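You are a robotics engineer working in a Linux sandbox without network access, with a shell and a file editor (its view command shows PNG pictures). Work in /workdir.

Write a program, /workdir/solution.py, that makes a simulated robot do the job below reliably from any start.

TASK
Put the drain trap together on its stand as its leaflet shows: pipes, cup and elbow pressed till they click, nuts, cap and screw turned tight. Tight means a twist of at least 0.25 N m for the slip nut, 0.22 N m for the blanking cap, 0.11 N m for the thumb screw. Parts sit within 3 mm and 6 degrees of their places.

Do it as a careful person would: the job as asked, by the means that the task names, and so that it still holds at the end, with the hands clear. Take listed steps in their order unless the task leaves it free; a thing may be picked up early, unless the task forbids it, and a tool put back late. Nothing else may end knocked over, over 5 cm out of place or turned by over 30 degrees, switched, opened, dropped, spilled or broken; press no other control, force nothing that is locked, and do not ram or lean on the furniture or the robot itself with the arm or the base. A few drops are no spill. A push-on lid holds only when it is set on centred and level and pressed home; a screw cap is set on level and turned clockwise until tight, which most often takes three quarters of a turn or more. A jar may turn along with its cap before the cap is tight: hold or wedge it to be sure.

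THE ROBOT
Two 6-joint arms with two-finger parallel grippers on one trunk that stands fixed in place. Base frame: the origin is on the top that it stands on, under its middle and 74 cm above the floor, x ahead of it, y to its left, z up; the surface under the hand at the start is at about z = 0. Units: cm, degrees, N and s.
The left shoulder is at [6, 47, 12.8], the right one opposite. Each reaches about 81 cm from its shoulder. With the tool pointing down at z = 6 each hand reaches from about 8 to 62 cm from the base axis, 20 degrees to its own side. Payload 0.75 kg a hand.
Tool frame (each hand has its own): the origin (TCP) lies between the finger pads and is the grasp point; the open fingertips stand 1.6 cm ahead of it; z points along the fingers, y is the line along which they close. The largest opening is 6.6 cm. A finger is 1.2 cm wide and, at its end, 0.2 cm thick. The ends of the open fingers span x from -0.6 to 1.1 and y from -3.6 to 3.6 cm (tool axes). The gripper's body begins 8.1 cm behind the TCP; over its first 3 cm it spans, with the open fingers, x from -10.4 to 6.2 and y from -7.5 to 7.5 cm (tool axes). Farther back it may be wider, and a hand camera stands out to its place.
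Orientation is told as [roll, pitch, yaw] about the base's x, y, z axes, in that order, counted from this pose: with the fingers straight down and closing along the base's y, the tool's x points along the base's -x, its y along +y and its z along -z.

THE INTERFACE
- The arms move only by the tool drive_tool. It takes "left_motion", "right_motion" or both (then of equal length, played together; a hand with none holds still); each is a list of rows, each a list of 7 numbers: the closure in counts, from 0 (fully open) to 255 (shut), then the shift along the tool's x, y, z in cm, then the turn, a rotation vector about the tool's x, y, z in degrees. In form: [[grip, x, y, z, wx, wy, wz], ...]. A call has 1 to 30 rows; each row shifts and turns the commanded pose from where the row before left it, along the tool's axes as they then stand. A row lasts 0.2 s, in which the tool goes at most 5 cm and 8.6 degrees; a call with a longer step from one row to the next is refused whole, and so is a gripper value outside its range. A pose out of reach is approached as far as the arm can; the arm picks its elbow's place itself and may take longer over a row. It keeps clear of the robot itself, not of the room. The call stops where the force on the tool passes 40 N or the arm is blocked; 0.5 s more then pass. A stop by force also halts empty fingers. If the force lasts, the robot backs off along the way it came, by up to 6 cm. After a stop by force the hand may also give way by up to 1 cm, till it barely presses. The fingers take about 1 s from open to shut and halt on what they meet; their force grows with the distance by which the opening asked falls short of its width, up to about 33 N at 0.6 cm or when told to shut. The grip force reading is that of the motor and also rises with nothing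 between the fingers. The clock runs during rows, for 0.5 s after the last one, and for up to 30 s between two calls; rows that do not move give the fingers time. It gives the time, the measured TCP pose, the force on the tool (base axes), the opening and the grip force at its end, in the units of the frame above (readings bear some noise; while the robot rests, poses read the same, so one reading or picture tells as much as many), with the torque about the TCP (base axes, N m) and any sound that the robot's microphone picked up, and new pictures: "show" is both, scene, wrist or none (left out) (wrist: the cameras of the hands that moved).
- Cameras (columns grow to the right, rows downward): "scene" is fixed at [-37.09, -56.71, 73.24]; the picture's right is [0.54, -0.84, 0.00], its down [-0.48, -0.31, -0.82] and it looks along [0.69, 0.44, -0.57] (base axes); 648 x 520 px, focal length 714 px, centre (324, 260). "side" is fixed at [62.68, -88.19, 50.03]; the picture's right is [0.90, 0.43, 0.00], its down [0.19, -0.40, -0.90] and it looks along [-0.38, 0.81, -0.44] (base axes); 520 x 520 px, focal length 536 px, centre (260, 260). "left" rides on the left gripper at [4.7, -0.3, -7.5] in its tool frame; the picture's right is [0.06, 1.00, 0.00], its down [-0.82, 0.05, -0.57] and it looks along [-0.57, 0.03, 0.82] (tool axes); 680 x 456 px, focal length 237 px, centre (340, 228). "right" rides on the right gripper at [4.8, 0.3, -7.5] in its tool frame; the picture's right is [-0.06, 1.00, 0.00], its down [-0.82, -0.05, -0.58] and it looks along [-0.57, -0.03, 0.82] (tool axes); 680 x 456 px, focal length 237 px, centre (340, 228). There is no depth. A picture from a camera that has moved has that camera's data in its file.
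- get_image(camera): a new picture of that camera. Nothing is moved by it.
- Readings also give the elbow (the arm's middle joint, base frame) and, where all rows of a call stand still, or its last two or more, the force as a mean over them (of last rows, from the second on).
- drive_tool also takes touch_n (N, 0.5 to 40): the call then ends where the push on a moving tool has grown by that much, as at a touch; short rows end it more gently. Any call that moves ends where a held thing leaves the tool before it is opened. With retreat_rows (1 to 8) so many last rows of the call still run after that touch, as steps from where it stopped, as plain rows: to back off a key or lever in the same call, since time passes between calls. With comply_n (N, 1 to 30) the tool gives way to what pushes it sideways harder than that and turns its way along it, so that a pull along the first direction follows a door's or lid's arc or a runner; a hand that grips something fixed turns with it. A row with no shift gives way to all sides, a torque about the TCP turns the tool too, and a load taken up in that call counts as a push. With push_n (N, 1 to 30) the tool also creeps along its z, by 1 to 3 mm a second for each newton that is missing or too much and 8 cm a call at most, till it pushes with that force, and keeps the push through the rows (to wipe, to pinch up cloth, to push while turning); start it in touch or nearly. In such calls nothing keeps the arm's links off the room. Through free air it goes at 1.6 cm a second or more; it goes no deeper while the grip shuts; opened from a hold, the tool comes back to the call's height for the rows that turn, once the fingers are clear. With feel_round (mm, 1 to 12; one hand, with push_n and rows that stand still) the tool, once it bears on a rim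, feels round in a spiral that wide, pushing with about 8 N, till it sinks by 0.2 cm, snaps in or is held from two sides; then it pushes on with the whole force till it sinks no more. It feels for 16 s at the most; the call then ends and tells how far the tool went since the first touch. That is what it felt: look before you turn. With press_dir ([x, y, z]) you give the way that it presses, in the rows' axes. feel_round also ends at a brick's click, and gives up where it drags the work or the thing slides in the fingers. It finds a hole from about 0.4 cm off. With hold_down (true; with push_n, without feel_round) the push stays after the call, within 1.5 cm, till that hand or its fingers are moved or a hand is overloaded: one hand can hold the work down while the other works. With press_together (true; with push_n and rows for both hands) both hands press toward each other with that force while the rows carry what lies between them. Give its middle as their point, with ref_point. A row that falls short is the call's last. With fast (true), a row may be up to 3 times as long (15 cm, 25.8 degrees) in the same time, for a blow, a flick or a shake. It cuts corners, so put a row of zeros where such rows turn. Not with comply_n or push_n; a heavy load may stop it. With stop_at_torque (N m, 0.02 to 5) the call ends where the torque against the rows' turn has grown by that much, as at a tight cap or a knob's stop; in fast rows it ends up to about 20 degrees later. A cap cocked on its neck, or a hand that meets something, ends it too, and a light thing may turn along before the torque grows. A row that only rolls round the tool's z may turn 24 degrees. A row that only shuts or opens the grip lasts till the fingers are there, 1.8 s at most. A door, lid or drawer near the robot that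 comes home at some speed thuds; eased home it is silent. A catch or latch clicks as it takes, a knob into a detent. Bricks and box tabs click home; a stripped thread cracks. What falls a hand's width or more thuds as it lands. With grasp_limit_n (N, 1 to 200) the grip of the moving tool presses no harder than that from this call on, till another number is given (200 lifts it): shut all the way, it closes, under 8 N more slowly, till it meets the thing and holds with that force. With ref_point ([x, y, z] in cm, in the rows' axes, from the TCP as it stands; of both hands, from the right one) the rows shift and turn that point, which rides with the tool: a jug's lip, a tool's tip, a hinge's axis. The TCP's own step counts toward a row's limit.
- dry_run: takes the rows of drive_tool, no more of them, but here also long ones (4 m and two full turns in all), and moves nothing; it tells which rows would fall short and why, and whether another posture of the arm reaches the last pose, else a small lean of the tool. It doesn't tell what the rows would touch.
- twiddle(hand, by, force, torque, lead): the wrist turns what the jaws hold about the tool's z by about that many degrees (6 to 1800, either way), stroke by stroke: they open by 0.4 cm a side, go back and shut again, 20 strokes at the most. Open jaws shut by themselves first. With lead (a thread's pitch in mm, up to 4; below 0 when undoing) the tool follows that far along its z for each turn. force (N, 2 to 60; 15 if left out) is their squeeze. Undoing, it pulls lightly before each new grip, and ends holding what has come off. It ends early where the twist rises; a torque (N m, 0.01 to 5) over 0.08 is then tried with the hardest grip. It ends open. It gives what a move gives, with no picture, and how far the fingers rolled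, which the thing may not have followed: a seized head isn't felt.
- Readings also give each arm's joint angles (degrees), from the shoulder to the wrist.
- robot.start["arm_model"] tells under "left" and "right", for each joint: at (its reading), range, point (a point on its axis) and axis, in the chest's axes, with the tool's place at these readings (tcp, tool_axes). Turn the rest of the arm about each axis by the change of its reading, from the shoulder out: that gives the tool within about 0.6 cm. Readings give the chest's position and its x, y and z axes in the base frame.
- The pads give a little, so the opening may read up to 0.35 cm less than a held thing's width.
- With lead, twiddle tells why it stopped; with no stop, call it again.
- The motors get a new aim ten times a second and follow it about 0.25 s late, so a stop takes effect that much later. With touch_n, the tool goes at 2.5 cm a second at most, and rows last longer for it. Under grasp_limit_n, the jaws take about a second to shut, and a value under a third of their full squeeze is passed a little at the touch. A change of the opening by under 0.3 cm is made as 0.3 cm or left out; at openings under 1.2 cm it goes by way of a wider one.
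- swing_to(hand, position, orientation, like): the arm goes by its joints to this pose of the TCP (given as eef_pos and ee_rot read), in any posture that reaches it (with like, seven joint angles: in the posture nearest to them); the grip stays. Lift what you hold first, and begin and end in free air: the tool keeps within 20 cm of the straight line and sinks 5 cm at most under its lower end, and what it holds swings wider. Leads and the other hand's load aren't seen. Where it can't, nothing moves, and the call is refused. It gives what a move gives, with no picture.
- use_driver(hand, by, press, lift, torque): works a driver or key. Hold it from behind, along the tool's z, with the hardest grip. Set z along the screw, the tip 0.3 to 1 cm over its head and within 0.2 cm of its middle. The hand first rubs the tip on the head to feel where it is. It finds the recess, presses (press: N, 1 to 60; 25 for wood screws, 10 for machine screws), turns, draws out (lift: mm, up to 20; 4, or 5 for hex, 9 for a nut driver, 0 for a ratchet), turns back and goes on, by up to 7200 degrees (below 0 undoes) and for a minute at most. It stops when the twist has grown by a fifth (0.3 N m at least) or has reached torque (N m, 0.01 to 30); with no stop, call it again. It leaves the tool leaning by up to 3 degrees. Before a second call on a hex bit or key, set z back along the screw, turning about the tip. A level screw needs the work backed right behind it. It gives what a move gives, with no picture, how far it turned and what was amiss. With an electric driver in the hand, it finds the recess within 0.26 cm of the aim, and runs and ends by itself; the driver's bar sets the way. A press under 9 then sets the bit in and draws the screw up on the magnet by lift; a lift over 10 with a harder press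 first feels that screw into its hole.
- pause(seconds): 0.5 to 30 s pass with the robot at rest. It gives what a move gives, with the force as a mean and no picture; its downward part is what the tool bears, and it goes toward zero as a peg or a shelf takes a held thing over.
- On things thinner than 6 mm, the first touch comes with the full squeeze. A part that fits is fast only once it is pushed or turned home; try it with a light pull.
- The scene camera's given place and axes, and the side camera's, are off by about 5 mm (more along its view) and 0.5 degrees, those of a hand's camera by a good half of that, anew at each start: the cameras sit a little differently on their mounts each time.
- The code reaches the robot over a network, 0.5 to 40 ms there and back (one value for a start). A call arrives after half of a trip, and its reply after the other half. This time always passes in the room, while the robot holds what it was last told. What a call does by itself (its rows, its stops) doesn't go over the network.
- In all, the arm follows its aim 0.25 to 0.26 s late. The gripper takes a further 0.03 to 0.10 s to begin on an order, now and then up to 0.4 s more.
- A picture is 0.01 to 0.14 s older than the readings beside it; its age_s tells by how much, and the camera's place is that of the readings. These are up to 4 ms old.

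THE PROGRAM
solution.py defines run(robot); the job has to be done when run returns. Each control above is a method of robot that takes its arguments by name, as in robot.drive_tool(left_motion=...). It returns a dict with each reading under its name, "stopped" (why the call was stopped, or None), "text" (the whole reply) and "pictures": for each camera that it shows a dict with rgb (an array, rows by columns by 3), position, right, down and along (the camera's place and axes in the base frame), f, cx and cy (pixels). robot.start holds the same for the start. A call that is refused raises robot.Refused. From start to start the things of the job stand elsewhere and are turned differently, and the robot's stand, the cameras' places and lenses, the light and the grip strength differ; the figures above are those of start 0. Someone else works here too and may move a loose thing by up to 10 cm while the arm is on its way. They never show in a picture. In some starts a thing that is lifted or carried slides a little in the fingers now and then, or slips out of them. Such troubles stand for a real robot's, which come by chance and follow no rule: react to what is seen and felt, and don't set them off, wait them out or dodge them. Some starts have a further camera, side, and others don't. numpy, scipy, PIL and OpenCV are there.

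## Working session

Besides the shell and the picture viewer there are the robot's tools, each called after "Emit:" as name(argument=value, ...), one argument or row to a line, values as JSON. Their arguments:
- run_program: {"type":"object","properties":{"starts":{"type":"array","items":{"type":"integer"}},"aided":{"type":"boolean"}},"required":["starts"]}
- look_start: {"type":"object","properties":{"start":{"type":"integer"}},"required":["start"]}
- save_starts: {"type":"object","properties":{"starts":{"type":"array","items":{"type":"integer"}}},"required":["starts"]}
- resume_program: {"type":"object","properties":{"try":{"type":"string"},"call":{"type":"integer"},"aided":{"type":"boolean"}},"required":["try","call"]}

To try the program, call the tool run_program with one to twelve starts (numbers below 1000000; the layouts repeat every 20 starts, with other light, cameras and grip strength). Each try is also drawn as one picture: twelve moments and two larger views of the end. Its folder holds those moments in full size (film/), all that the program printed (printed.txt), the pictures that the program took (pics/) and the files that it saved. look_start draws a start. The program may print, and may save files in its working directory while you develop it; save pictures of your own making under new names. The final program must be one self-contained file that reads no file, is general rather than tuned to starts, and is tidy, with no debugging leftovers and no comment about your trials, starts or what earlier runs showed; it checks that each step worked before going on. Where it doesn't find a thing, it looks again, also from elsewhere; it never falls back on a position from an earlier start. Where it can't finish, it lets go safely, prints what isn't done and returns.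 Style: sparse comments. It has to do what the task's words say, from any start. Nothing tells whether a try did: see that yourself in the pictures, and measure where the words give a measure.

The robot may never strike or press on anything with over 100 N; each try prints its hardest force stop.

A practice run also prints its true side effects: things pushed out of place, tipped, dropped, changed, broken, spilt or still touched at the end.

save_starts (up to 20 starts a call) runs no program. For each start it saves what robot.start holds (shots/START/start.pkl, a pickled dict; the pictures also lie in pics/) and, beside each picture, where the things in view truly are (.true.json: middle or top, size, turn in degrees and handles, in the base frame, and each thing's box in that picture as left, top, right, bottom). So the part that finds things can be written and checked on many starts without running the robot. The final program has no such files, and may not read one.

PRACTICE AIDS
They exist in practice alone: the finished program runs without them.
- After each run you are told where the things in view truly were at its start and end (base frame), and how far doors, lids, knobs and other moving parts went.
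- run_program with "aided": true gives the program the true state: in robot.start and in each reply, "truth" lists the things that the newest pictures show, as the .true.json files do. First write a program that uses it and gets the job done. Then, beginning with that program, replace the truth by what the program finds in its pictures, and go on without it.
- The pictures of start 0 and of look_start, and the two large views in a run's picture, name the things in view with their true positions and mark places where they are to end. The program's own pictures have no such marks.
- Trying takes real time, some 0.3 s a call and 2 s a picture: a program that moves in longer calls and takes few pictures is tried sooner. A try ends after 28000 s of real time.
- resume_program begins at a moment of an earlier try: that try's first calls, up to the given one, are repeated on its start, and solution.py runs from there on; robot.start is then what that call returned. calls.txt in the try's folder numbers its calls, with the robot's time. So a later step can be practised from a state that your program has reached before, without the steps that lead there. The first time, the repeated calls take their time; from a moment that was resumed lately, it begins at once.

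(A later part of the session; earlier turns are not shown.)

```bash
cd /workdir; cat src/j_plan.py; cat dev/mock2.py | head -80; cat dev/steady_test.py; cat dev/tl.py
```

```text
# ---------------------------------------------------------------- choosing grips

HAND_OVER, RELAY = 2.0, 3.5
SPREAD_OPEN = 1.5


def rate(cell, arm, tools, width, solids, worth=None, graze=0.0):
    """What tool poses cost for nearness to the joints' limits and to obstacles."""
    joints = arm.inverse(tools)
    room = np.minimum(arm.room(joints), joints[:, 4] - 0.25)
    cost = np.full(len(tools), np.inf)
    stretch = np.maximum(np.linalg.norm(tools[:, :3, 3] - WRIST * tools[:, :3, 2] - arm.state[6:9], axis=1) - 57, 0)
    use = (room > 0) & (True if worth is None else worth)
    for w in np.unique(width[use]):
        k = np.flatnonzero(use & (width == w))
        free = cell.free(arm, joints[k], solids, min(w, OPEN), False) + graze
        cost[k] = np.where(free > 0, 0.6 * np.exp(-free / 0.25) + 0.8 * np.exp(-room[k] / (8 * DEG)) + (stretch[k] / 2.2) ** 2, np.inf)
    return cost


def crowding(cell, tools, worth):
    """What tool poses cost for bringing the hand's body near the trap."""
    cost = np.zeros(len(tools))
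    if worth.any():
        free = clearance(cell.trap_solids(), spread_over(tools[worth], BODY_BALLS[:, :3]), BODY_BALLS[:, 3], 5.0)
        cost[worth] = 4 * np.exp(-np.maximum(free, 0) / 1.5)
    return cost


class Grips:
    """The ways to hold one part: tool poses in its frame, and what each costs from there to its seat."""

    def __init__(self, cell, part):
        self.cell, self.part = cell, part
        G = np.array([F @ pose((0, 0, 0.5 * abs(math.sin(tilt)) * bool(part.sink)), DOWN @ turns(1, tilt)) @ pose((0.11 * (0.1 - depth) - 0.12, 0, -depth))
                      for F, _, depth in part.holds for tilt in part.tilts])
        width = np.repeat([w for _, w, _ in part.holds], len(part.tilts))
        balls = np.array([[apply(T @ pose((0, 0, -back)), hand_balls(w + 0.5)[0]) for back in np.arange(6) * 0.6] for T, w in zip(G, width)])
        fits = clearance(part.solids(np.eye(4)), balls, hand_balls(0)[1]).min(1) > -0.02
        self.G, self.width = G[fits], width[fits]
        self.shallow = np.repeat([2 * max(depth - part.holds[0][2], 0) for _, _, depth in part.holds], len(part.tilts))[fits]
        self.spun = np.array([pose(R=turns(2, a)) for a in part.spins])
        self.outlook = {arm: self.seat_costs(arm, self.G, self.width).min(1) + self.shallow for arm in cell.arms}
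        self.fitter = min(cell.arms, key=lambda arm: self.outlook[arm].min())
        self.relay = RELAY + self.outlook[self.fitter].min()
        for _ in range(0 if part.sink else 2):
            self.outlook = {arm: np.minimum(self.outlook[arm], self.via(self.outlook[cell.other(arm)], self.outlook[arm])) for arm in cell.arms}

    def seat_costs(self, arm, G, width):
        """For each grip and spin, the cost of taking the part down onto its seat."""
        part, solids = self.part, self.cell.obstacles(but=[self.part])
        tools = (shifted(part.seat, (part.start + 0.25) * EZ) @ self.spun @ G[:, None]).reshape(-1, 4, 4)
        width, tilt = np.repeat(width, len(self.spun)), np.arccos(np.clip(-tools[:, 2, 2], -1, 1))
        cost = np.where(tilt < part.lean, 3.4 * tilt + 2.5 * (tilt / part.lean) ** 2, np.inf)
        if part.kind == "push":
            cost += np.linalg.norm(spread_over(tools, 0.8 * EZ[None])[:, 0, :2] - part.seat[:2, 3], axis=1) ** 2
        if part.slender and part.torque:
            cost += 0.25 * (arm.inverse(tools)[:, 5] - LIMITS[5, 0])
        for share, T, lenient in ((1, tools, 5 * DEG), (0.5, shifted(tools, (part.lift - part.start) * EZ), 8 * DEG)):
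            for k in np.flatnonzero(np.isfinite(cost)):
                leaned = arm.leaned(T[k])
                T[k], cost[k] = leaned, cost[k] + (apart(leaned, T[k])[1] / lenient) ** 2 * (1 if part.slender and part.torque else 3)
            cost += share * rate(self.cell, arm, T, width + 0.8, solids, cost < 14)
        return cost.reshape(len(G), -1)

    def meeting(self, G, width, among=slice(None)):
        """For a hand that holds the part by G, the cost of the other hand's coming to each grip and spin."""
        solids = hand_solids(G, width) + hand_solids(G, min(width + 1, OPEN))[-2:]
        grips, widths = self.G[among], self.width[among]
        cost = np.empty((len(grips), len(self.spun)))
        for w in np.unique(widths):
            centres, radii = hand_balls(min(w + SPREAD_OPEN, OPEN))
            tools = (self.spun @ grips[widths == w][:, None]).reshape(-1, 4, 4)
            free = clearance(solids, spread_over(tools, centres), radii, 1.5).reshape(-1, len(self.spun))
            cost[widths == w] = np.where(free > 0.25, HAND_OVER + 1.5 * np.exp(-free / 0.5), np.inf)
        return cost

    def via(self, onward, beaten):
        """For each grip, the cost of passing the part on to the other hand and of what that has left to do."""
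        best = np.argsort(onward)[:6]
        return self.shallow + [(self.meeting(G, width, best).min(1) + onward[best]).min() if onward.min() + HAND_OVER < rival else np.inf
                               for G, width, rival in zip(self.G, self.width, beaten)]

    def pick(self, arms, shun=()):
        """The best arm, grip and opening for taking the part from where it lies."""
        part, best = self.part, (np.inf,)
        grips = (self.spun @ self.G[:, None]).reshape(-1, 4, 4)
        tools, width = part.T @ grips, np.repeat(self.width, len(self.spun))
        lean, slant = np.arccos(np.clip(-tools[:, 2, 2], -1, 1)), np.abs(tools[:, 2, 1])
        solids = self.cell.obstacles(but=[part])
        for arm in arms:
            onward = np.minimum(np.repeat(self.outlook[arm], len(self.spun)), self.relay + 0.5 if part.T[2, 2] > 0.5 and len(arms) > 1 else 30)
            for spare, graze, penalty in ((SPREAD_OPEN, 0, 0), (0.8, 0, 0.8), (SPREAD_OPEN, 0.3, 7), (0.6, 0.3, 8)):
                cost = rate(self.cell, arm, tools, width + spare, solids, (lean < 62 * DEG) & (slant < 0.62) & (onward + penalty < best[0]), graze)
                cost += 0.5 * rate(self.cell, arm, tools @ pose((0, 0, -5)), width + spare, solids, np.isfinite(cost))
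                cost += 0.5 * rate(self.cell, arm, tools, width - 0.3, solids, np.isfinite(cost), graze)
                cost += onward + penalty + 0.7 * lean ** 2 + 1.5 * slant
                if part.sink and part.T[2, 3] > 1.7:    # on its peg a ring rocks, except where the bar bears it
                    cost += 0.5 * np.abs(spread_over(tools, 1.5 * EZ[None])[:, 0, 0] - part.T[0, 3])
                for hand, T in shun:
                    cost += 2.0 * (hand is arm) * np.exp(-np.linalg.norm(tools[:, :3, :3] - T[:3, :3], axis=(1, 2)) ** 2 / 0.3)
                k = int(np.argmin(cost))
                if cost[k] < best[0]:
                    best = cost[k], arm, grips[k], width[k], min(width[k] + spare, OPEN)
        if not np.isfinite(best[0]):
            raise Trouble("no grip reaches the " + part.name)
        return best[1:]

    def exchange(self, giver):
        """Where the giver is to hold the part, and the grip by which the other hand takes it."""
        cell, taker, held = self.cell, self.cell.other(giver), inv(self.part.in_hand)
        cost = self.meeting(held, giver.gap + 0.15) + np.minimum(self.outlook[taker], 30)[:, None]
        count = 2000
        places = np.tile(np.eye(4), (count, 1, 1))
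        places[:, :3, :3] = turns(2, cell.rng.uniform(-4, 4, count)) @ turns(1, np.arccos(cell.rng.uniform(0, 1, count))) @ turns(2, cell.rng.uniform(-4, 4, count)) @ DOWN
        middle = (giver.state[7] + taker.state[7]) / 2
        places[:, :3, 3] = cell.rng.uniform((-15, middle - 12, 7), (12, middle + 12, 18), (count, 3))
        solids, best = cell.obstacles(but=[self.part]), (np.inf,)
        giving = rate(self.cell, giver, places, np.full(count, giver.gap), solids) + 0.12 * places[:, 2, 3]
        giving += 0.5 * rate(self.cell, giver, places @ pose((0, 0, -6)), np.full(count, giver.gap + 1), solids, np.isfinite(giving))
        giving[clearance(solids, spread_over(places @ self.part.in_hand, self.part.skin[::3]), far=3.0) < 2.5] = np.inf
        giving += crowding(cell, places, np.isfinite(giving))
        cost += cell.rng.uniform(0, 0.3, cost.shape)
        for tried, k in enumerate(np.argsort(cost, axis=None)[:150]):
            i, j = np.unravel_index(k, cost.shape)
            if cost[i, j] + giving.min() + 0.05 * tried >= best[0]:
                break
            G, width = self.spun[j] @ self.G[i], np.full(count, self.width[i] + SPREAD_OPEN)
            tools = places @ self.part.in_hand @ G
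            total = cost[i, j] + giving + rate(self.cell, taker, tools, width, solids, np.isfinite(giving))
            total += 0.5 * rate(self.cell, taker, tools @ pose((0, 0, -6)), width, solids, np.isfinite(total))
            total += crowding(cell, tools, total < best[0])
            for n in np.argsort(total)[:4]:
                if total[n] < best[0] and cell.free(taker, taker.inverse(tools[n][None] @ pose((0, 0, -6))), cell.arm_solids(giver, giver.inverse(places[n])))[0] > 1:
                    best = total[n], places[n], G, self.width[i]
        note("exchange", best[0], tried)
        if not np.isfinite(best[0]):
            raise Trouble("the %s cannot be passed to the other hand" % self.part.name)
        return best[1:]

    def free_spot(self, arm, taker=None):
        """The tool pose in which this hand can set the held part down on free, level ground, and how the part will lie."""
        cell, part, count = self.cell, self.part, 3000
        flat = [R for R in postures(part) if wobble(part, pose((10, 20, resting(part, R, (10, 20))), R)) < 0.1 and R[2, 2] > -0.7]
        rests = np.tile(np.eye(4), (count, 1, 1))
        rests[:, :3, :3] = turns(2, cell.rng.uniform(-4, 4, count)) @ np.array(flat)[cell.rng.integers(len(flat), size=count)] @ self.spun[
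            cell.rng.integers(len(self.spun), size=count), :3, :3]
        rests[:, :2, 3] = xy = cell.rng.uniform((-18, -25), (16, 25), (count, 2))
        around = ground(xy[:, None] + (part.size + 0.7) * np.array([(1, 1), (1, -1), (-1, 1), (-1, -1)]))
        places, lean, way = rests.copy(), cell.rng.choice([0, 0, 12, 25], count) * DEG, turns(2, cell.rng.uniform(-4, 4, count))
        places[:, :3, :3] = way @ turns(1, lean) @ np.swapaxes(way, 1, 2) @ rests[:, :3, :3]
        for T in (rests, places):
            T[:, 2, 3] = around[:, 0] - (T[:, 2, :3] @ part.skin.T).min(1)
        solids, tools = cell.obstacles(but=[part]), places @ inv(part.in_hand)
        drop = np.maximum(around[:, 0] - spread_over(tools, hand_balls(arm.gap + 1.3)[0])[:, :, 2].min(1), 0)
        tools = shifted(tools, drop[:, None] * EZ)
        room = clearance([solid for solid in solids if solid[0] not in (BOARD, TABLE)], spread_over(places, part.skin[::2]), far=3.0)
        width, level = np.full(count, arm.gap + 1.3), np.ptp(around, axis=1) == 0
        cost = rate(cell, arm, shifted(tools, 0.3 * EZ), width, solids, level & (room > 1.2) & (drop < 1.5) & (tools[:, 2, 2] < -0.3))
        cost += rate(cell, arm, shifted(tools, 3 * EZ), width, solids, np.isfinite(cost)) + 3 * drop + 8 * lean + 2 * np.maximum(tools[:, 2, 2] + 0.7, 0)
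        cost += 0.3 * (3 - room) + 0.7 * (around[:, 0] == 0) + (rests[:, 2, 2] < 0.9) * (part.half < 2.5) + 0.02 * np.abs(xy[:, 1])
        if taker:
            cost += (np.maximum(np.linalg.norm(xy - taker.state[6:8], axis=1) - 53.5, 0) / 1.7) ** 2
        if not np.isfinite(cost.min()):
            raise Trouble("there is no free spot for the " + part.name)
        return tools[np.argmin(cost)], rests[np.argmin(cost)]
"""crash test of the whole job: blind kinematic robot, fits always agree. mock2.py START [fail rate]"""
import sys,os,runpy,pickle,numpy as np
from mock import Mock
s=int(sys.argv[1]);rate=float(sys.argv[2]) if len(sys.argv)>2 else 0;os.environ['START']=str(s);os.makedirs('/tmp/mock%d'%s,exist_ok=True);os.chdir('/tmp/mock%d'%s)
g={};exec(compile(open('/workdir/solution.py').read(),'/workdir/solution.py','exec'),g);rng=np.random.default_rng(s)
g['FRICTION']*=1e-3;g['SAG']*=0
class M(Mock):
    def drive_tool(m,**k):
        r=Mock.drive_tool(m,**k);job=g['JOB'][0]
        for a in job.arms:
            if a.name+'_motion' in k:
                if a.grip==255: m.gap[a.name]=r[a.name+'_finger_gap']=W[0]-.1
                if PRESS[0] and job.unlatched() and rng.random()<.4: r['text']='heard: snap'+' pop'*(rng.random()<rate)
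                elif rng.random()<rate*.02: r['text']='heard: '+['pop','thud'][rng.random()<.3]
                if 'stop_at_torque' in k and rng.random()<.5: r['stopped']='torque'
                if a.held and rng.random()<rate*.05: r['text']='the held thing left the tool'
            r[a.name+'_torque']=[0,0,.5]
        return r
PRESS=[0];pr=g['Fitter'].press
def press(self,*a):
    PRESS[0]=1
    try: return pr(self,*a)
    finally: PRESS[0]=0
g['Fitter'].press=press;g['STIFFNESS']=g['STIFFNESS']*1e3
W=[0];grab=g['Handler'].grab
def gr(self,arm,part,G,width,*o): W[0]=width;grab(self,arm,part,G,width,*o)
g['Handler'].grab=gr
fit=lambda views,e,T,C,*a,**k:(e(views[0],T),g['Fit'](T,C,.6 if rng.random()>rate*.1 else .1,100))[1]
real=g['search'];find=g['Cell'].find_stand
def fs(self): find(self);g['search']=g['refine']=fit;g['evidence']=lambda *a:10;g['guesses']=lambda p,v,xy:[p.T]
g['Cell'].find_stand=fs
def survey(self):
    for a in self.arms: a.wood=(1,0,0)
    for p,T in zip(self.parts,pickle.load(open(f'/tmp/poses{s}.pkl','rb'))):
        if not p.placed: p.T=T
g['Finder'].survey=survey
st=g['Fitter'].stroke
def stroke(self,arm,part,sweep):
    t=st(self,arm,part,sweep)
    if t: part.in_hand=g['inv'](arm.tool)@part.seat
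    return t
g['Fitter'].stroke=stroke
sy=g['Fitter'].spy
def spy(self,part,view,T):
    f=sy(self,part,view,g['pose'](part.seat[:3,3]+[.2*(rng.random()<.5)*(part.name=='waste gasket'),0,0],T[:3,:3]));return f
g['Fitter'].spy=spy
if 'variant' in g:
    va=g['variant']
    def vv(*a):
        PRESS[0]=1;r=va(*a);PRESS[0]=0;return r
    g['variant']=vv
m=M(s);g['run'](m);print('calls',m.n)
"""holder plan for every stand position"""
import sys,os,numpy as np,time
from mock import Mock
os.chdir('/tmp');g={};exec(compile(open('/workdir/solution.py').read(),'s','exec'),g);globals().update(g)
g['note']=lambda *a:print(*[x for x in a if not isinstance(x,Part)])
for sx,sy in((32.3,-5.5),(27.3,-5.5),(32.3,-.5),(32.3,4.5),(33.5,-.5),(27.3,4.5),(37.3,-5.5)):
    job=Job(Mock(7));base=pose((-sx,-sy,0));feet=[rod(a.shoulder*[1,1,0],a.shoulder*[1,1,.2],11) for a in job.arms]
    job.fixed=job.fixed+place([rod((0,0,0),(0,0,12),7),rod((0,0,6),(-22,0,60),4)]+feet,base)
    for a in job.arms: a.state[6:9]=apply(base,a.shoulder)
    for p in job.parts[:13]: p.T,p.placed,p.done=p.seat.copy(),True,True
    part=job.parts[12];F,w,d=part.holds[0]
    arm,G,sweep=job.from_above(part,F@pose((0,0,d+.35),DOWN),w+1.3,True)
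    print(sx,sy,arm.name,sweep,'lean %.1f'%(angle(arm.leaned(part.T@G)[:3,2],-EZ)/DEG))
    def grab(h,cup,G,*o):
        j=h.inverse(cup.T@G);T,e,w,_=chain(h.state[6:9],j);print('   z',T[:3,2],'elbow',e,'wrist',w,'free',job.free(h,j[None],job.obstacles(but=[cup]),5.34))
    job.grab=grab
    try: job.steady(job.parts[8],arm,arm.leaned(part.T@G))
    except Trouble as t: print(t)
"""tl.py RUN [a b]: timeline of the two stacks (changes only) with sounds"""
import sys,pickle,numpy as np,re
def load(p):
    f=open(p,'rb');o=[]
    while 1:
        try:o.append(pickle.load(f))
        except Exception:return o
run=sys.argv[1];a,b=(int(sys.argv[2]),int(sys.argv[3])) if len(sys.argv)>3 else (0,9999)
T=load(f'/workdir/runs/{run}/truth.pkl');C=load(f'/workdir/runs/{run}/calls.pkl')
ev=[];last={}
for n,t,th in T:
    d={x[0]:x for x in th}
    if 'trap stand' not in d: continue
    s=d['trap stand'][1]
    for k,y0 in(('long pipe',1),('waste cup',1),('short pipe',-7.5),('outlet elbow',-8.2)):
        if k in d and abs(d[k][1][0]-s[0])<0.8 and abs(d[k][1][1]-s[1]-y0)<1 and 9<d[k][1][2]<(13.5 if 'pipe' in k else 18.6):
            x=d[k];v=(x[1][2],x[2],x[3])
            if k not in last or abs(last[k][0]-v[0])>0.05 or abs(last[k][1]-v[1])>2 or (last[k][2] or 0)!=(v[2] or 0):
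                ev.append((n,'%s:%.1f/%.0f/t%s'%({'long pipe':'L','waste cup':'C','short pipe':'S','outlet elbow':'E'}[k],*v)));last[k]=v
for c in C:
    h=re.findall('heard: (.*)',c['text'] or '')
    if h: ev.append((c['n'],'<%s %s>'%(c['h'][0],h[0].upper())))
n=0
for l in open(f'/workdir/runs/{run}/log.txt'):
    m=re.match(r' *#(\d+)',l)
    if m:n=int(m.group(1))
    m=re.search(r'step done (.*?) at',l)
    if m: ev.append((n+.5,'\n['+m.group(1)+']'))
print(' '.join(('%d'%n+e if e[0]!='\n' else e) for n,e in sorted(ev) if a<=n<=b))
```

```bash
cd /workdir/runs; for s in 2 10 41 44 45 46 48 49 51 52 58 59; do echo "== $s"; grep -n "snug\|TRUE tight" 042_start$s/log.txt | cut -c1-190; done
```

```text
== 2
295:#560 snug [0.06 0.15 0.15 0.18 0.17 0.17 0.23 0.2  0.24 0.25 0.32 0.28 0.33 0.35]
297:#565 TRUE tight blanking cap [0.  8.5 9.4] tilt 0 yaw 178.00 believed [0.05 8.5  9.43] tilt 1
419:#766 snug [0.25 0.34 0.06 0.09 0.06 0.06 0.09 0.09 0.09 0.1  0.09 0.12 0.14 0.13]
425:#783 snug [0.02 0.33 0.34 0.37 0.42]
427:#788 TRUE tight slip nut [ 0.   0.9 10.9] tilt 0 yaw -4.00 believed [ 0.12  1.12 10.91] tilt 5
484:#923 snug [0.08 0.23 0.31 0.32 0.36 0.37]
486:#928 TRUE tight slip nut [-0.1 -7.6 10.9] tilt 0 yaw -117.00 believed [ 0.02 -7.52 11.08] tilt 0
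708:#1324 snug [0.13 0.11 0.11 0.06 0.11 0.07 0.1  0.1  0.09 0.11 0.15 0.16 0.12 0.14]
727:#1378 snug [0.1  0.18 0.17 0.19 0.18 0.2  0.23]
729:#1385 TRUE tight thumb screw [-0.1  0.8 20.4] tilt 0 yaw 18.00 believed [ 0.09  0.98 20.59] tilt 3
== 10
264:#475 snug [0.04 0.26 0.26 0.36 0.34]
266:#480 TRUE tight blanking cap [-0.1  8.6  9.4] tilt 0 yaw -134.00 believed [-0.    8.53  9.5 ] tilt 1
388:#688 snug [0.15 0.16 0.24 0.3  0.24 0.31 0.29 0.28 0.32 0.32 0.3  0.35 0.33 0.38]
390:#693 TRUE tight slip nut [-0.1  1.2 10.9] tilt 0 yaw 130.00 believed [-0.03  1.06 11.16] tilt 1
447:#831 snug [0.16 0.34 0.29 0.33 0.4 ]
449:#836 TRUE tight slip nut [-0.1 -7.4 10.9] tilt 0 yaw -24.00 believed [ 0.03 -7.55 11.19] tilt 0
653:#1178 snug [0.06 0.15 0.15 0.13 0.19 0.19 0.19 0.2 ]
655:#1185 TRUE tight thumb screw [-0.1  1.2 20.4] tilt 0 yaw 166.00 believed [-0.1   1.05 20.72] tilt 3
== 41
210:#366 snug [0.08 0.26 0.32 0.36]
212:#371 TRUE tight blanking cap [-0.2  8.6  9.4] tilt 0 yaw 15.00 believed [-0.01  8.58  9.59] tilt 1
333:#554 snug [0.17 0.43 0.48]
335:#559 TRUE tight slip nut [-0.2  1.  10.9] tilt 0 yaw -95.00 believed [ 0.03  1.05 10.99] tilt 1
364:#631 snug [-0.01  0.32  0.31  0.34  0.33  0.09 -0.    0.06  0.05  0.04  0.04  0.04  0.08  0.08]
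366:#636 TRUE tight slip nut [-0.2 -7.6 10.9] tilt 0 yaw 30.00 believed [ 0.07 -7.47 11.04] tilt 0
591:#1068 snug [0.11 0.08 0.1  0.08 0.1  0.07 0.09 0.14 0.1  0.16 0.16 0.12 0.16 0.15]
593:#1075 TRUE tight thumb screw [-0.2  0.8 20.4] tilt 0 yaw 68.00 believed [-0.06  0.99 20.53] tilt 2
== 44
255:#440 snug [0.09 0.28 0.31 0.31 0.36]
257:#445 TRUE tight blanking cap [-0.1  8.6  9.4] tilt 0 yaw 114.00 believed [0.06 8.5  9.41] tilt 1
375:#637 snug [0.02 0.32 0.3  0.3  0.38 0.4 ]
377:#642 TRUE tight slip nut [-0.3  0.8 10.9] tilt 0 yaw -33.00 believed [ 0.06  1.04 11.15] tilt 1
434:#771 snug [0.08 0.28 0.31 0.34 0.44]
436:#776 TRUE tight slip nut [-0.4 -7.8 10.9] tilt 0 yaw -50.00 believed [ 0.04 -7.49 11.23] tilt 1
660:#1188 snug [0.09 0.14 0.11 0.16 0.16 0.13 0.2  0.14 0.21 0.19 0.19 0.23]
662:#1195 TRUE tight thumb screw [-0.6  0.6 20.4] tilt 0 yaw -124.00 believed [ 0.02  0.84 20.87] tilt 3
== 45
256:#460 snug [0.1  0.24 0.25 0.27 0.33 0.28 0.33 0.27 0.34 0.32]
258:#465 TRUE tight blanking cap [-0.2  8.6  9.4] tilt 0 yaw -43.00 believed [0.01 8.56 9.48] tilt 0
378:#670 snug [0.16 0.29 0.29 0.31 0.31 0.37 0.39]
380:#675 TRUE tight slip nut [-0.2  1.2 10.9] tilt 0 yaw -174.00 believed [-0.01  1.03 11.  ] tilt 1
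409:#757 snug [0.07 0.24 0.29 0.34 0.22 0.28 0.3  0.29 0.27 0.32 0.32 0.32 0.3  0.35]
411:#762 TRUE tight slip nut [-0.3 -7.5 10.9] tilt 0 yaw 157.00 believed [ 0.01 -7.52 11.04] tilt 0
== 46
270:#490 snug [0.07 0.2  0.25 0.3  0.3  0.41]
272:#495 TRUE tight blanking cap [-0.5  8.8  9.4] tilt 0 yaw -80.00 believed [-0.04  8.54  9.47] tilt 1
416:#750 snug [0.01 0.3  0.34 0.51]
418:#755 TRUE tight slip nut [-0.3  1.4 10.9] tilt 0 yaw -81.00 believed [-0.03  1.04 11.23] tilt 1
471:#896 snug [0.06 0.24 0.31 0.31 0.33 0.33 0.09 0.09 0.1  0.06 0.08 0.08 0.08 0.09]
473:#901 TRUE tight slip nut [-0.2 -7.2 10.9] tilt 0 yaw -109.00 believed [-0.02 -7.53 11.15] tilt 1
693:#1319 snug [0.13 0.17 0.16 0.2  0.15 0.16 0.24]
695:#1326 TRUE tight thumb screw [-0.3  1.3 20.4] tilt 0 yaw 136.00 believed [-0.06  1.04 20.79] tilt 1
== 48
222:#384 snug [0.06 0.29 0.41]
224:#389 TRUE tight blanking cap [-0.2  8.6  9.4] tilt 0 yaw -60.00 believed [0.04 8.54 9.48] tilt 1
347:#606 snug [0.18 0.27 0.29 0.3  0.29 0.37 0.37]
349:#611 TRUE tight slip nut [-0.3  0.9 10.9] tilt 0 yaw 46.00 believed [ 0.02  1.02 11.11] tilt 0
406:#751 snug [0.13 0.29 0.31 0.34 0.38 0.44]
408:#756 TRUE tight slip nut [-0.4 -7.7 10.9] tilt 0 yaw -161.00 believed [-0.01 -7.48 11.06] tilt 0
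640:#1169 snug [0.12 0.13 0.15 0.07 0.13 0.17 0.19 0.18 0.17 0.14 0.13 0.12 0.16 0.16]
643:#1176 TRUE tight thumb screw [-0.4  0.8 20.4] tilt 0 yaw -35.00 believed [ 0.05  0.92 20.52] tilt 2
== 49
218:#378 snug [0.05 0.29 0.32 0.39]
221:#386 TRUE tight blanking cap [-0.1  8.6  9.4] tilt 0 yaw 9.00 believed [0.01 8.62 9.51] tilt 1
349:#593 snug [0.1  0.29 0.31 0.29 0.34 0.38]
351:#598 TRUE tight slip nut [-0.1  0.9 10.9] tilt 0 yaw -171.00 believed [ 0.    1.07 11.15] tilt 0
408:#726 snug [0.04 0.33 0.29 0.38 0.41]
410:#731 TRUE tight slip nut [-0.2 -7.8 10.9] tilt 0 yaw 85.00 believed [ 0.03 -7.48 11.01] tilt 0
628:#1103 snug [0.14 0.14 0.12 0.14 0.15 0.17 0.18 0.23 0.22]
630:#1110 TRUE tight thumb screw [-0.2  0.7 20.4] tilt 0 yaw 9.00 believed [ 0.02  1.   20.7 ] tilt 0
== 51
214:#373 snug [0.13 0.3  0.32 0.34]
216:#378 TRUE tight blanking cap [-0.2  8.6  9.4] tilt 0 yaw -27.00 believed [0.   8.57 9.54] tilt 1
346:#582 snug [0.22 0.22 0.2  0.24 0.28 0.29 0.35 0.38]
348:#587 TRUE tight slip nut [-0.2  0.9 10.9] tilt 0 yaw 129.00 believed [ 0.07  1.01 11.23] tilt 1
373:#652 snug [0.18 0.23 0.21 0.27 0.28 0.26 0.36 0.31 0.32 0.32 0.36 0.36 0.43]
375:#657 TRUE tight slip nut [-0.2 -7.6 10.9] tilt 0 yaw -23.00 believed [ 0.   -7.53 11.17] tilt 0
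802:#1647 snug [0.12 0.14 0.15 0.19 0.17 0.16 0.15 0.2  0.22 0.23]
804:#1654 TRUE tight thumb screw [-0.3  1.  20.4] tilt 0 yaw 25.00 believed [ 0.05  1.02 20.62] tilt 2
== 52
219:#373 snug [0.08 0.28 0.27 0.29 0.35 0.36]
221:#378 TRUE tight blanking cap [-0.2  8.6  9.4] tilt 0 yaw -56.00 believed [0.02 8.5  9.43] tilt 1
349:#582 snug [0.09 0.29 0.27 0.26 0.38 0.35]
351:#587 TRUE tight slip nut [-0.2  1.  10.9] tilt 0 yaw 13.00 believed [ 0.05  1.   11.01] tilt 0
380:#652 snug [0.11 0.26 0.26 0.35 0.37]
382:#657 TRUE tight slip nut [-0.1 -7.5 10.9] tilt 0 yaw 26.00 believed [ 0.   -7.49 10.98] tilt 1
608:#1055 snug [0.05 0.1  0.1  0.13 0.14 0.13 0.09 0.14 0.19 0.16 0.16 0.21 0.16 0.19]
610:#1062 TRUE tight thumb screw [-0.2  0.9 20.4] tilt 0 yaw -103.00 believed [-0.02  0.98 20.48] tilt 0
== 58
318:#576 snug [0.1  0.24 0.28 0.26 0.23 0.33 0.36]
320:#581 TRUE tight blanking cap [-0.3  8.8  9.4] tilt 0 yaw 8.00 believed [0.01 8.64 9.53] tilt 1
472:#842 snug [0.1  0.24 0.34 0.34 0.42]
474:#847 TRUE tight slip nut [-0.3  1.4 10.9] tilt 0 yaw -51.00 believed [-0.02  1.03 11.22] tilt 2
503:#936 snug [0.13 0.18 0.23 0.18 0.22 0.22 0.28 0.29 0.32 0.36 0.36]
505:#941 TRUE tight slip nut [ 0.1 -6.9 10.9] tilt 0 yaw -58.00 believed [-0.02 -7.57 11.11] tilt 5
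755:#1428 snug [0.08 0.08 0.1  0.08 0.12 0.1  0.14 0.16 0.12 0.12 0.16 0.2  0.19 0.18]
757:#1435 TRUE tight thumb screw [-0.2  1.6 20.4] tilt 0 yaw -138.00 believed [-0.07  0.99 20.34] tilt 1
== 59
245:#430 snug [0.05 0.31 0.29 0.31 0.38]
247:#435 TRUE tight blanking cap [-0.6  8.7  9.4] tilt 0 yaw -99.00 believed [-0.01  8.56  9.52] tilt 2
373:#635 snug [0.1  0.29 0.32 0.34 0.39]
375:#640 TRUE tight slip nut [-0.4  1.2 10.9] tilt 0 yaw 71.00 believed [-0.02  1.03 11.14] tilt 1
432:#770 snug [0.08 0.29 0.33 0.31 0.36 0.42]
434:#775 TRUE tight slip nut [-0.1 -7.4 10.9] tilt 0 yaw -66.00 believed [ 0.01 -7.48 11.07] tilt 1
618:#1079 snug [0.12 0.17 0.13 0.15 0.15 0.19 0.13 0.14 0.13 0.11 0.11 0.12 0.07 0.07]
620:#1086 TRUE tight thumb screw [-0.4  1.  20.4] tilt 0 yaw 168.00 believed [-0.11  1.03 20.7 ] tilt 4
```

```bash
cd /workdir/runs; sed -n 412,428p 042_start2/log.txt | cut -c1-220; echo; sed -n 356,368p 042_start41/log.txt | cut -c1-220; echo; sed -n 465,475p 042_start46/log.txt | cut -c1-220
cat > /tmp/cl.py <<'E'
import sys,pickle,numpy as np
def load(p):
    f=open(p,'rb');o=[]
    while 1:
        try:o.append(pickle.load(f))
        except Exception:return o
run,a,b=sys.argv[1],int(sys.argv[2]),int(sys.argv[3])
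for c in load(f'/workdir/runs/{run}/calls.pkl'):
    if a<=c['n']<=b: print(c['n'],c['h'][0],c['rows'],c['eef_pos'],c['ee_rot'],c['wrist_force'],c['torque'],c['finger_gap'],c['finger_force'],[l for l in c['text'].split('\n') if 'heard' in l or 'stopped' in l][:1])
E
python3 /tmp/cl.py 042_start41 614 634; echo; python3 /tmp/cl.py 042_start46 880 898; echo;  python3 /tmp/cl.py 042_start2 750 784
```

```text
#742 piece 254.32 0.19 [0.13 0.53 1.54] 0.04 0
#743 TRUE !stroke slip nut [ 0.  1. 11.] tilt 0 yaw 66.00 believed [-0.01  0.99 11.03] tilt 0
#747 watch right slip nut sure 0.48 score 0.40 n125 [-0.01  0.02 -0.06] [ 0.4 -2.3 -0. ]
#747 TRUE turning slip nut [ 0.  1. 11.] tilt 0 yaw 66.00 believed [ 0.05  1.04 11.02] tilt 0
   #751 t1250 drive_tool : stopped in row 12 (right hand): the torque grew by the amount asked
#751 piece 55.29 0.17 [2.7 1.8 2. ] -0.20 0
#752 TRUE !stroke slip nut [ 0.   0.9 10.9] tilt 0 yaw 11.00 believed [ 0.13  1.03 11.  ] tilt 0
#766 snug [0.25 0.34 0.06 0.09 0.06 0.06 0.09 0.09 0.09 0.1  0.09 0.12 0.14 0.13]
#770 watch right slip nut sure 0.46 score 0.40 n134 [ 0.04  0.04 -0.08] [-0.3 -0.4 -0. ]
#770 TRUE turning slip nut [ 0.   0.9 10.9] tilt 0 yaw 1.00 believed [ 0.09  1.05 10.87] tilt 0
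   #777 t1279 drive_tool : stopped in row 3 (right hand): the torque grew by the amount asked
#777 piece 4.24 0.02 [2.5 4.5 5.4] -0.28 0
#778 TRUE !stroke slip nut [ 0.   0.9 10.9] tilt 0 yaw -3.00 believed [ 0.1   1.05 10.86] tilt 0
#783 snug [0.02 0.33 0.34 0.37 0.42]
#788 spy right slip nut sure 0.54 score 0.50 n83 4.29 [0.12 0.05 0.08] 4.90
#788 TRUE tight slip nut [ 0.   0.9 10.9] tilt 0 yaw -4.00 believed [ 0.12  1.12 10.91] tilt 5
#788 TRUE step slip nut [ 0.   0.9 10.9] tilt 0 yaw -4.00 believed [ 0.    1.07 10.83] tilt 0

#602 TRUE turning slip nut [-0.2 -7.5 11.1] tilt 0 yaw -75.00 believed [ 0.1  -7.45 11.16] tilt 0
#607 piece 210.04 0.08 [2.62 5.54 4.04] 0.05 0
#608 TRUE !stroke slip nut [-0.1 -7.6 10.9] tilt 0 yaw 75.00 believed [ 0.17 -7.27 10.91] tilt 2
#612 watch right slip nut sure 0.46 score 0.43 n88 [ 0.1  -0.09  0.11] [ 0.3 -2.5  0. ]
#612 TRUE turning slip nut [-0.1 -7.6 10.9] tilt 0 yaw 75.00 believed [ 0.05 -7.41 11.01] tilt 0
   #616 t940 drive_tool : stopped in row 7 (right hand): the torque grew by the amount asked
#616 piece 36.22 0.13 [-0.5 -0.3  0.5] -0.33 0
#617 TRUE !stroke slip nut [-0.2 -7.6 10.9] tilt 0 yaw 39.00 believed [ 0.04 -7.37 10.96] tilt 0
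#631 snug [-0.01  0.32  0.31  0.34  0.33  0.09 -0.    0.06  0.05  0.04  0.04  0.04  0.08  0.08]
#636 spy right slip nut sure 0.52 score 0.74 n90 8.58 [ 0.07 -0.01  0.2 ] 0.17
#636 TRUE tight slip nut [-0.2 -7.6 10.9] tilt 0 yaw 30.00 believed [ 0.07 -7.47 11.04] tilt 0
#636 TRUE step slip nut [-0.2 -7.6 10.9] tilt 0 yaw 30.00 believed [ 0.   -7.46 10.83] tilt 0
== step done slip nut at t 962 cpu 73

#873 TRUE !stroke slip nut [-0.2 -7.2 11. ] tilt 0 yaw -15.00 believed [-0.05 -7.63 11.02] tilt 0
#877 watch right slip nut sure 0.50 score 0.66 n108 [ 0.11 -0.01  0.02] [-0.5 -0.2 -0. ]
#877 TRUE turning slip nut [-0.2 -7.2 11. ] tilt 0 yaw -15.00 believed [ 0.07 -7.54 11.08] tilt 0
   #881 t1298 drive_tool : stopped in row 16 (right hand): the torque grew by the amount asked
#881 piece 84.51 0.16 [2.9 5.6 5.3] -0.28 0
#882 TRUE !stroke slip nut [-0.2 -7.2 10.9] tilt 0 yaw -100.00 believed [-0.03 -7.66 11.  ] tilt 0
#896 snug [0.06 0.24 0.31 0.31 0.33 0.33 0.09 0.09 0.1  0.06 0.08 0.08 0.08 0.09]
#901 spy right slip nut sure 0.54 score 0.71 n90 8.41 [-0.02 -0.07  0.31] 1.28
#901 TRUE tight slip nut [-0.2 -7.2 10.9] tilt 0 yaw -109.00 believed [-0.02 -7.53 11.15] tilt 1
#901 TRUE step slip nut [-0.2 -7.2 10.9] tilt 0 yaw -109.00 believed [ 0.   -7.46 10.83] tilt 0
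== step done slip nut at t 1319 cpu 85
614 r 2 [32.03, -13.13, 11.89] [-0.9, 0.6, -167.2] [3.0, 3.5, -0.1] [-0.17, 0.14, 0.02] 4.92 31.0 []
615 r 2 [32.02, -13.13, 11.89] [-0.9, 0.6, -167.4] [2.3, 0.5, 5.9] [-0.2, -0.03, 0.05] 4.92 30.9 []
616 r 30 [32.04, -13.05, 11.84] [-1.2, 0.2, 156.8] [-0.5, -0.3, 0.5] [-0.4, 0.27, -0.33] 4.92 31.4 ['stopped in row 7 (right hand): the torque grew by the amount asked; the commanded pose is now the measured one']
618 r 3 [32.03, -13.05, 11.84] [-1.2, 0.2, 156.8] [1.9, 1.5, 0.3] [-0.29, 0.31, -0.01] 4.92 31.4 []
619 r 3 [32.03, -13.05, 11.84] [-1.2, 0.2, 156.7] [3.4, 5.1, 5.5] [-0.85, 0.45, 0.32] 4.92 30.2 []
620 r 3 [32.03, -13.05, 11.84] [-1.2, 0.2, 155.7] [3.4, 5.1, 1.8] [-0.63, 0.38, 0.31] 4.92 31.1 []
621 r 3 [32.03, -13.05, 11.84] [-1.3, 0.1, 155.1] [2.4, 3.6, 4.5] [-0.41, 0.21, 0.34] 4.96 30.9 []
622 r 3 [32.03, -13.05, 11.84] [-1.3, 0.1, 154.7] [0.5, 2.0, 3.1] [-0.36, 0.11, 0.33] 4.96 31.0 []
623 r 3 [32.03, -13.05, 11.84] [-1.3, 0.1, 152.7] [1.7, 2.9, 2.8] [-0.7, 0.39, 0.09] 4.96 31.2 []
624 r 3 [32.03, -13.05, 11.84] [-1.3, 0.1, 152.0] [-1.0, -1.5, 1.0] [-0.08, 0.19, 0.0] 4.96 31.1 []
625 r 3 [32.03, -13.05, 11.84] [-1.3, 0.1, 151.3] [0.1, -0.5, 1.0] [-0.27, 0.25, 0.06] 4.96 31.3 []
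626 r 3 [32.03, -13.05, 11.84] [-1.3, 0.1, 150.5] [-1.3, -2.0, 0.5] [-0.06, 0.16, 0.05] 4.96 31.0 []
627 r 3 [32.03, -13.04, 11.84] [-1.3, 0.1, 149.8] [-0.3, -0.9, -0.3] [-0.08, 0.17, 0.04] 4.96 30.6 []
628 r 3 [32.03, -13.04, 11.83] [-1.3, 0.0, 149.3] [0.3, 1.6, 3.5] [-0.54, 0.32, 0.04] 4.92 31.4 []
629 r 3 [32.03, -13.04, 11.83] [-1.3, 0.0, 148.6] [-0.7, 0.1, 1.4] [-0.15, 0.22, 0.04] 4.92 30.6 []
630 r 3 [32.03, -13.04, 11.83] [-1.3, 0.0, 148.2] [1.9, 2.0, 6.3] [-0.58, 0.29, 0.08] 4.92 31.3 []
631 r 3 [32.03, -13.04, 11.83] [-1.3, 0.0, 146.9] [-1.3, -1.9, 0.7] [-0.08, 0.15, 0.08] 4.96 30.7 []
632 r 3 [32.03, -13.04, 11.84] [-1.3, -0.1, 147.8] [1.2, -0.6, -6.8] [-0.07, -0.02, -0.05] 4.96 30.8 []
633 r 2 [32.08, -13.01, 11.88] [-1.6, 0.0, 148.1] [2.5, 3.9, -2.0] [-0.13, 0.11, -0.01] 6.04 0.1 []
634 r 2 [32.09, -13.0, 11.91] [-1.6, 0.0, 148.1] [1.5, 1.7, -2.1] [-0.08, 0.04, 0.02] 6.04 0.0 []

880 r 2 [31.78, -2.91, 12.31] [0.5, -6.0, 132.2] [3.9, 6.9, 8.3] [-0.58, 0.05, 0.03] 4.94 32.8 []
881 r 17 [31.79, -2.91, 12.24] [5.9, -0.1, 47.7] [2.9, 5.6, 5.3] [-0.36, 0.0, -0.25] 4.94 32.9 ['stopped in row 16 (right hand): the torque grew by the amount asked; the commanded pose is now the measured one']
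883 r 3 [31.79, -2.91, 12.25] [5.9, -0.1, 47.7] [-3.6, -3.8, -0.9] [0.06, -0.25, 0.04] 4.94 33.6 []
884 r 3 [31.79, -2.91, 12.24] [5.9, 0.0, 46.8] [-2.4, -6.3, 0.5] [0.23, -0.03, 0.22] 4.94 32.6 []
885 r 3 [31.79, -2.91, 12.24] [5.9, 0.1, 46.5] [-1.9, -2.9, 0.5] [0.01, -0.1, 0.3] 4.94 33.1 []
886 r 3 [31.79, -2.91, 12.24] [5.9, 0.1, 45.8] [-1.4, -3.1, 0.8] [0.1, -0.13, 0.29] 4.94 33.2 []
887 r 3 [31.79, -2.91, 12.24] [5.9, 0.2, 45.2] [-0.7, 0.0, 0.6] [-0.08, -0.11, 0.33] 4.94 33.0 []
888 r 3 [31.79, -2.91, 12.24] [5.9, 0.3, 44.4] [-0.6, -0.7, -0.1] [-0.02, -0.12, 0.32] 4.94 32.9 []
889 r 3 [31.79, -2.91, 12.24] [5.9, 0.5, 42.7] [-0.4, -0.9, 0.4] [-0.18, -0.19, 0.09] 4.94 32.8 []
890 r 3 [31.79, -2.91, 12.24] [5.8, 0.5, 42.1] [-5.5, -8.1, -0.7] [0.13, -0.35, 0.06] 4.94 32.8 []
891 r 3 [31.79, -2.91, 12.24] [5.8, 0.6, 41.6] [-2.5, -3.3, -0.6] [-0.05, -0.31, 0.08] 4.94 32.4 []
892 r 3 [31.8, -2.91, 12.24] [5.8, 0.7, 40.5] [-1.9, -1.5, 0.5] [-0.15, -0.28, 0.05] 4.94 32.8 []
893 r 3 [31.8, -2.91, 12.24] [5.8, 0.8, 40.0] [-3.6, -5.5, 0.1] [0.03, -0.4, 0.05] 4.94 32.6 []
894 r 3 [31.8, -2.91, 12.24] [5.8, 0.8, 39.5] [-3.5, -4.8, -0.2] [0.02, -0.42, 0.05] 4.94 32.8 []
895 r 3 [31.8, -2.91, 12.24] [5.8, 0.9, 38.6] [-2.1, -2.9, -0.2] [-0.05, -0.32, 0.06] 4.94 33.2 []
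896 r 3 [31.8, -2.91, 12.24] [5.8, 1.0, 38.1] [-2.9, -2.6, -0.2] [-0.09, -0.33, 0.07] 4.94 33.0 []
897 r 3 [31.8, -2.9, 12.25] [5.8, 0.9, 38.8] [0.6, 1.5, -4.7] [-0.25, 0.02, -0.09] 4.94 32.5 []
898 r 2 [31.85, -2.76, 12.46] [6.1, 0.7, 38.8] [-2.5, -3.4, -4.4] [0.13, -0.14, -0.04] 6.03 0.0 []

750 r 2 [32.58, -4.58, 11.74] [2.4, 0.5, -148.7] [6.1, 10.0, 12.0] [-0.25, 0.13, -0.07] 4.99 32.0 []
751 r 30 [32.62, -4.6, 11.69] [0.9, 2.3, 155.8] [2.7, 1.8, 2.0] [-0.14, 0.1, -0.21] 4.99 32.6 ['stopped in row 12 (right hand): the torque grew by the amount asked; the commanded pose is now the measured one']
753 r 3 [32.62, -4.6, 11.65] [0.9, 2.3, 155.7] [5.2, 6.8, 6.2] [-0.13, 0.13, 0.24] 4.99 32.1 []
754 r 3 [32.62, -4.6, 11.65] [0.8, 2.3, 155.7] [4.7, 6.5, 6.0] [-0.12, 0.12, 0.33] 4.99 32.2 []
755 r 3 [32.62, -4.6, 11.65] [0.7, 2.4, 154.0] [4.8, 6.4, 4.5] [0.04, -0.01, 0.06] 4.99 32.2 []
756 r 3 [32.62, -4.6, 11.65] [0.7, 2.4, 153.4] [4.8, 6.7, 6.6] [0.04, 0.01, 0.09] 4.99 32.0 []
757 r 3 [32.63, -4.6, 11.66] [0.7, 2.4, 152.6] [-3.9, -6.7, -2.3] [0.43, -0.17, 0.08] 4.99 31.9 []
758 r 3 [32.63, -4.6, 11.66] [0.7, 2.4, 152.0] [0.8, -0.2, 0.3] [0.03, 0.0, 0.06] 4.99 32.2 []
759 r 3 [32.62, -4.61, 11.65] [0.6, 2.4, 151.3] [3.7, 5.7, 3.0] [-0.08, 0.04, 0.09] 4.99 31.4 []
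760 r 3 [32.62, -4.61, 11.65] [0.6, 2.4, 150.6] [5.3, 7.3, 6.4] [-0.39, 0.27, 0.07] 4.99 32.2 []
761 r 3 [32.62, -4.61, 11.65] [0.5, 2.5, 150.0] [2.7, 3.6, 2.2] [-0.43, 0.33, 0.07] 4.99 31.9 []
762 r 3 [32.62, -4.61, 11.65] [0.5, 2.5, 149.3] [2.5, 2.8, 2.3] [-0.43, 0.32, 0.08] 4.99 31.5 []
763 r 3 [32.62, -4.61, 11.65] [0.5, 2.5, 148.7] [2.9, 3.2, 2.8] [-0.41, 0.35, 0.07] 4.99 31.7 []
764 r 3 [32.62, -4.61, 11.65] [0.4, 2.5, 147.6] [-1.3, -3.4, 0.4] [-0.15, 0.15, 0.11] 4.99 32.1 []
765 r 3 [32.62, -4.61, 11.65] [0.4, 2.5, 147.2] [1.5, 3.0, 2.4] [-0.33, 0.29, 0.12] 4.99 32.2 []
766 r 3 [32.62, -4.62, 11.65] [0.4, 2.5, 146.8] [3.0, 2.9, 3.0] [-0.29, 0.21, 0.11] 4.99 31.9 []
767 r 3 [32.62, -4.61, 11.65] [0.4, 2.5, 146.8] [2.4, 6.2, -6.8] [-0.14, 0.03, -0.1] 4.99 32.1 []
768 r 2 [32.62, -4.61, 11.68] [0.4, 2.5, 147.1] [2.8, 5.1, -1.5] [-0.12, 0.02, -0.02] 6.08 0.1 []
769 r 6 [32.64, -4.53, 11.76] [2.3, 0.9, -148.5] [3.7, 6.4, -0.6] [-0.21, 0.07, -0.04] 6.08 0.0 []
771 r 3 [32.68, -4.42, 12.49] [1.8, 2.1, -148.4] [6.8, 9.5, 1.1] [-0.12, 0.14, 0.04] 6.08 0.1 []
772 r 3 [32.56, -4.58, 12.12] [2.2, 1.6, -149.0] [-3.2, -6.3, -0.6] [0.19, -0.11, 0.05] 6.08 0.0 []
773 r 3 [32.61, -4.28, 12.14] [2.0, 1.5, -149.4] [-5.9, -7.9, -2.4] [0.14, -0.18, -0.02] 6.08 0.0 []
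774 r 3 [32.62, -4.27, 12.23] [2.0, 1.6, -149.4] [0.1, 1.1, -0.7] [-0.1, 0.01, -0.03] 6.08 0.0 []
775 r 2 [32.84, -4.41, 12.25] [2.2, 1.7, -149.7] [5.6, 6.0, 3.0] [-0.55, 0.01, -0.1] 4.97 33.5 []
776 r 2 [32.84, -4.41, 12.25] [2.1, 1.8, -149.6] [7.3, 10.5, 11.3] [-0.43, 0.04, 0.0] 4.97 32.8 []
777 r 30 [32.85, -4.43, 12.24] [2.1, 2.0, -153.9] [2.5, 4.5, 5.4] [-0.18, 0.17, -0.29] 4.97 32.7 ['stopped in row 3 (right hand): the torque grew by the amount asked; the commanded pose is now the measured one']
779 r 3 [32.85, -4.43, 12.25] [2.1, 2.0, -153.3] [0.5, 1.9, 1.0] [-0.24, -0.02, 0.01] 4.97 32.6 []
780 r 3 [32.85, -4.43, 12.25] [2.1, 2.0, -153.7] [-0.1, -0.9, -0.8] [-0.18, -0.02, 0.32] 4.94 32.8 []
781 r 3 [32.85, -4.43, 12.25] [2.2, 2.1, -154.4] [0.3, -1.3, -0.6] [-0.16, -0.07, 0.33] 4.94 33.0 []
782 r 3 [32.85, -4.44, 12.24] [2.2, 2.1, -155.0] [4.6, 6.9, 4.1] [-0.4, 0.16, 0.35] 4.94 32.7 []
783 r 3 [32.85, -4.44, 12.25] [2.2, 2.1, -155.3] [-1.0, -2.9, 0.5] [-0.19, -0.27, 0.42] 4.94 33.1 []
784 r 7 [32.84, -4.43, 12.24] [2.1, 2.1, -154.7] [2.4, 3.9, -7.8] [-0.29, -0.02, -0.3] 4.94 32.6 []
```

```bash
cd /workdir/runs; ls 042_start41; cat 042_start41/printed.txt | head -30; ls 042_start41/*.txt; tail -5 042_start41/calls.txt
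```

```text
calls.pkl
calls.txt
film
film.png
log.txt
moves.pkl
pics
printed.txt
solution.py
truth.pkl
views.pkl
Trouble: the fingers missed the waste gasket.
Trouble: the waste flange does not lie as it did.
042_start41/calls.txt
042_start41/log.txt
042_start41/printed.txt
1142 1749.0 s drive_tool
1143 1749.9 s drive_tool
1144 1750.8 s drive_tool
1145 1754.3 s drive_tool
1146 1754.3 s get_image
```

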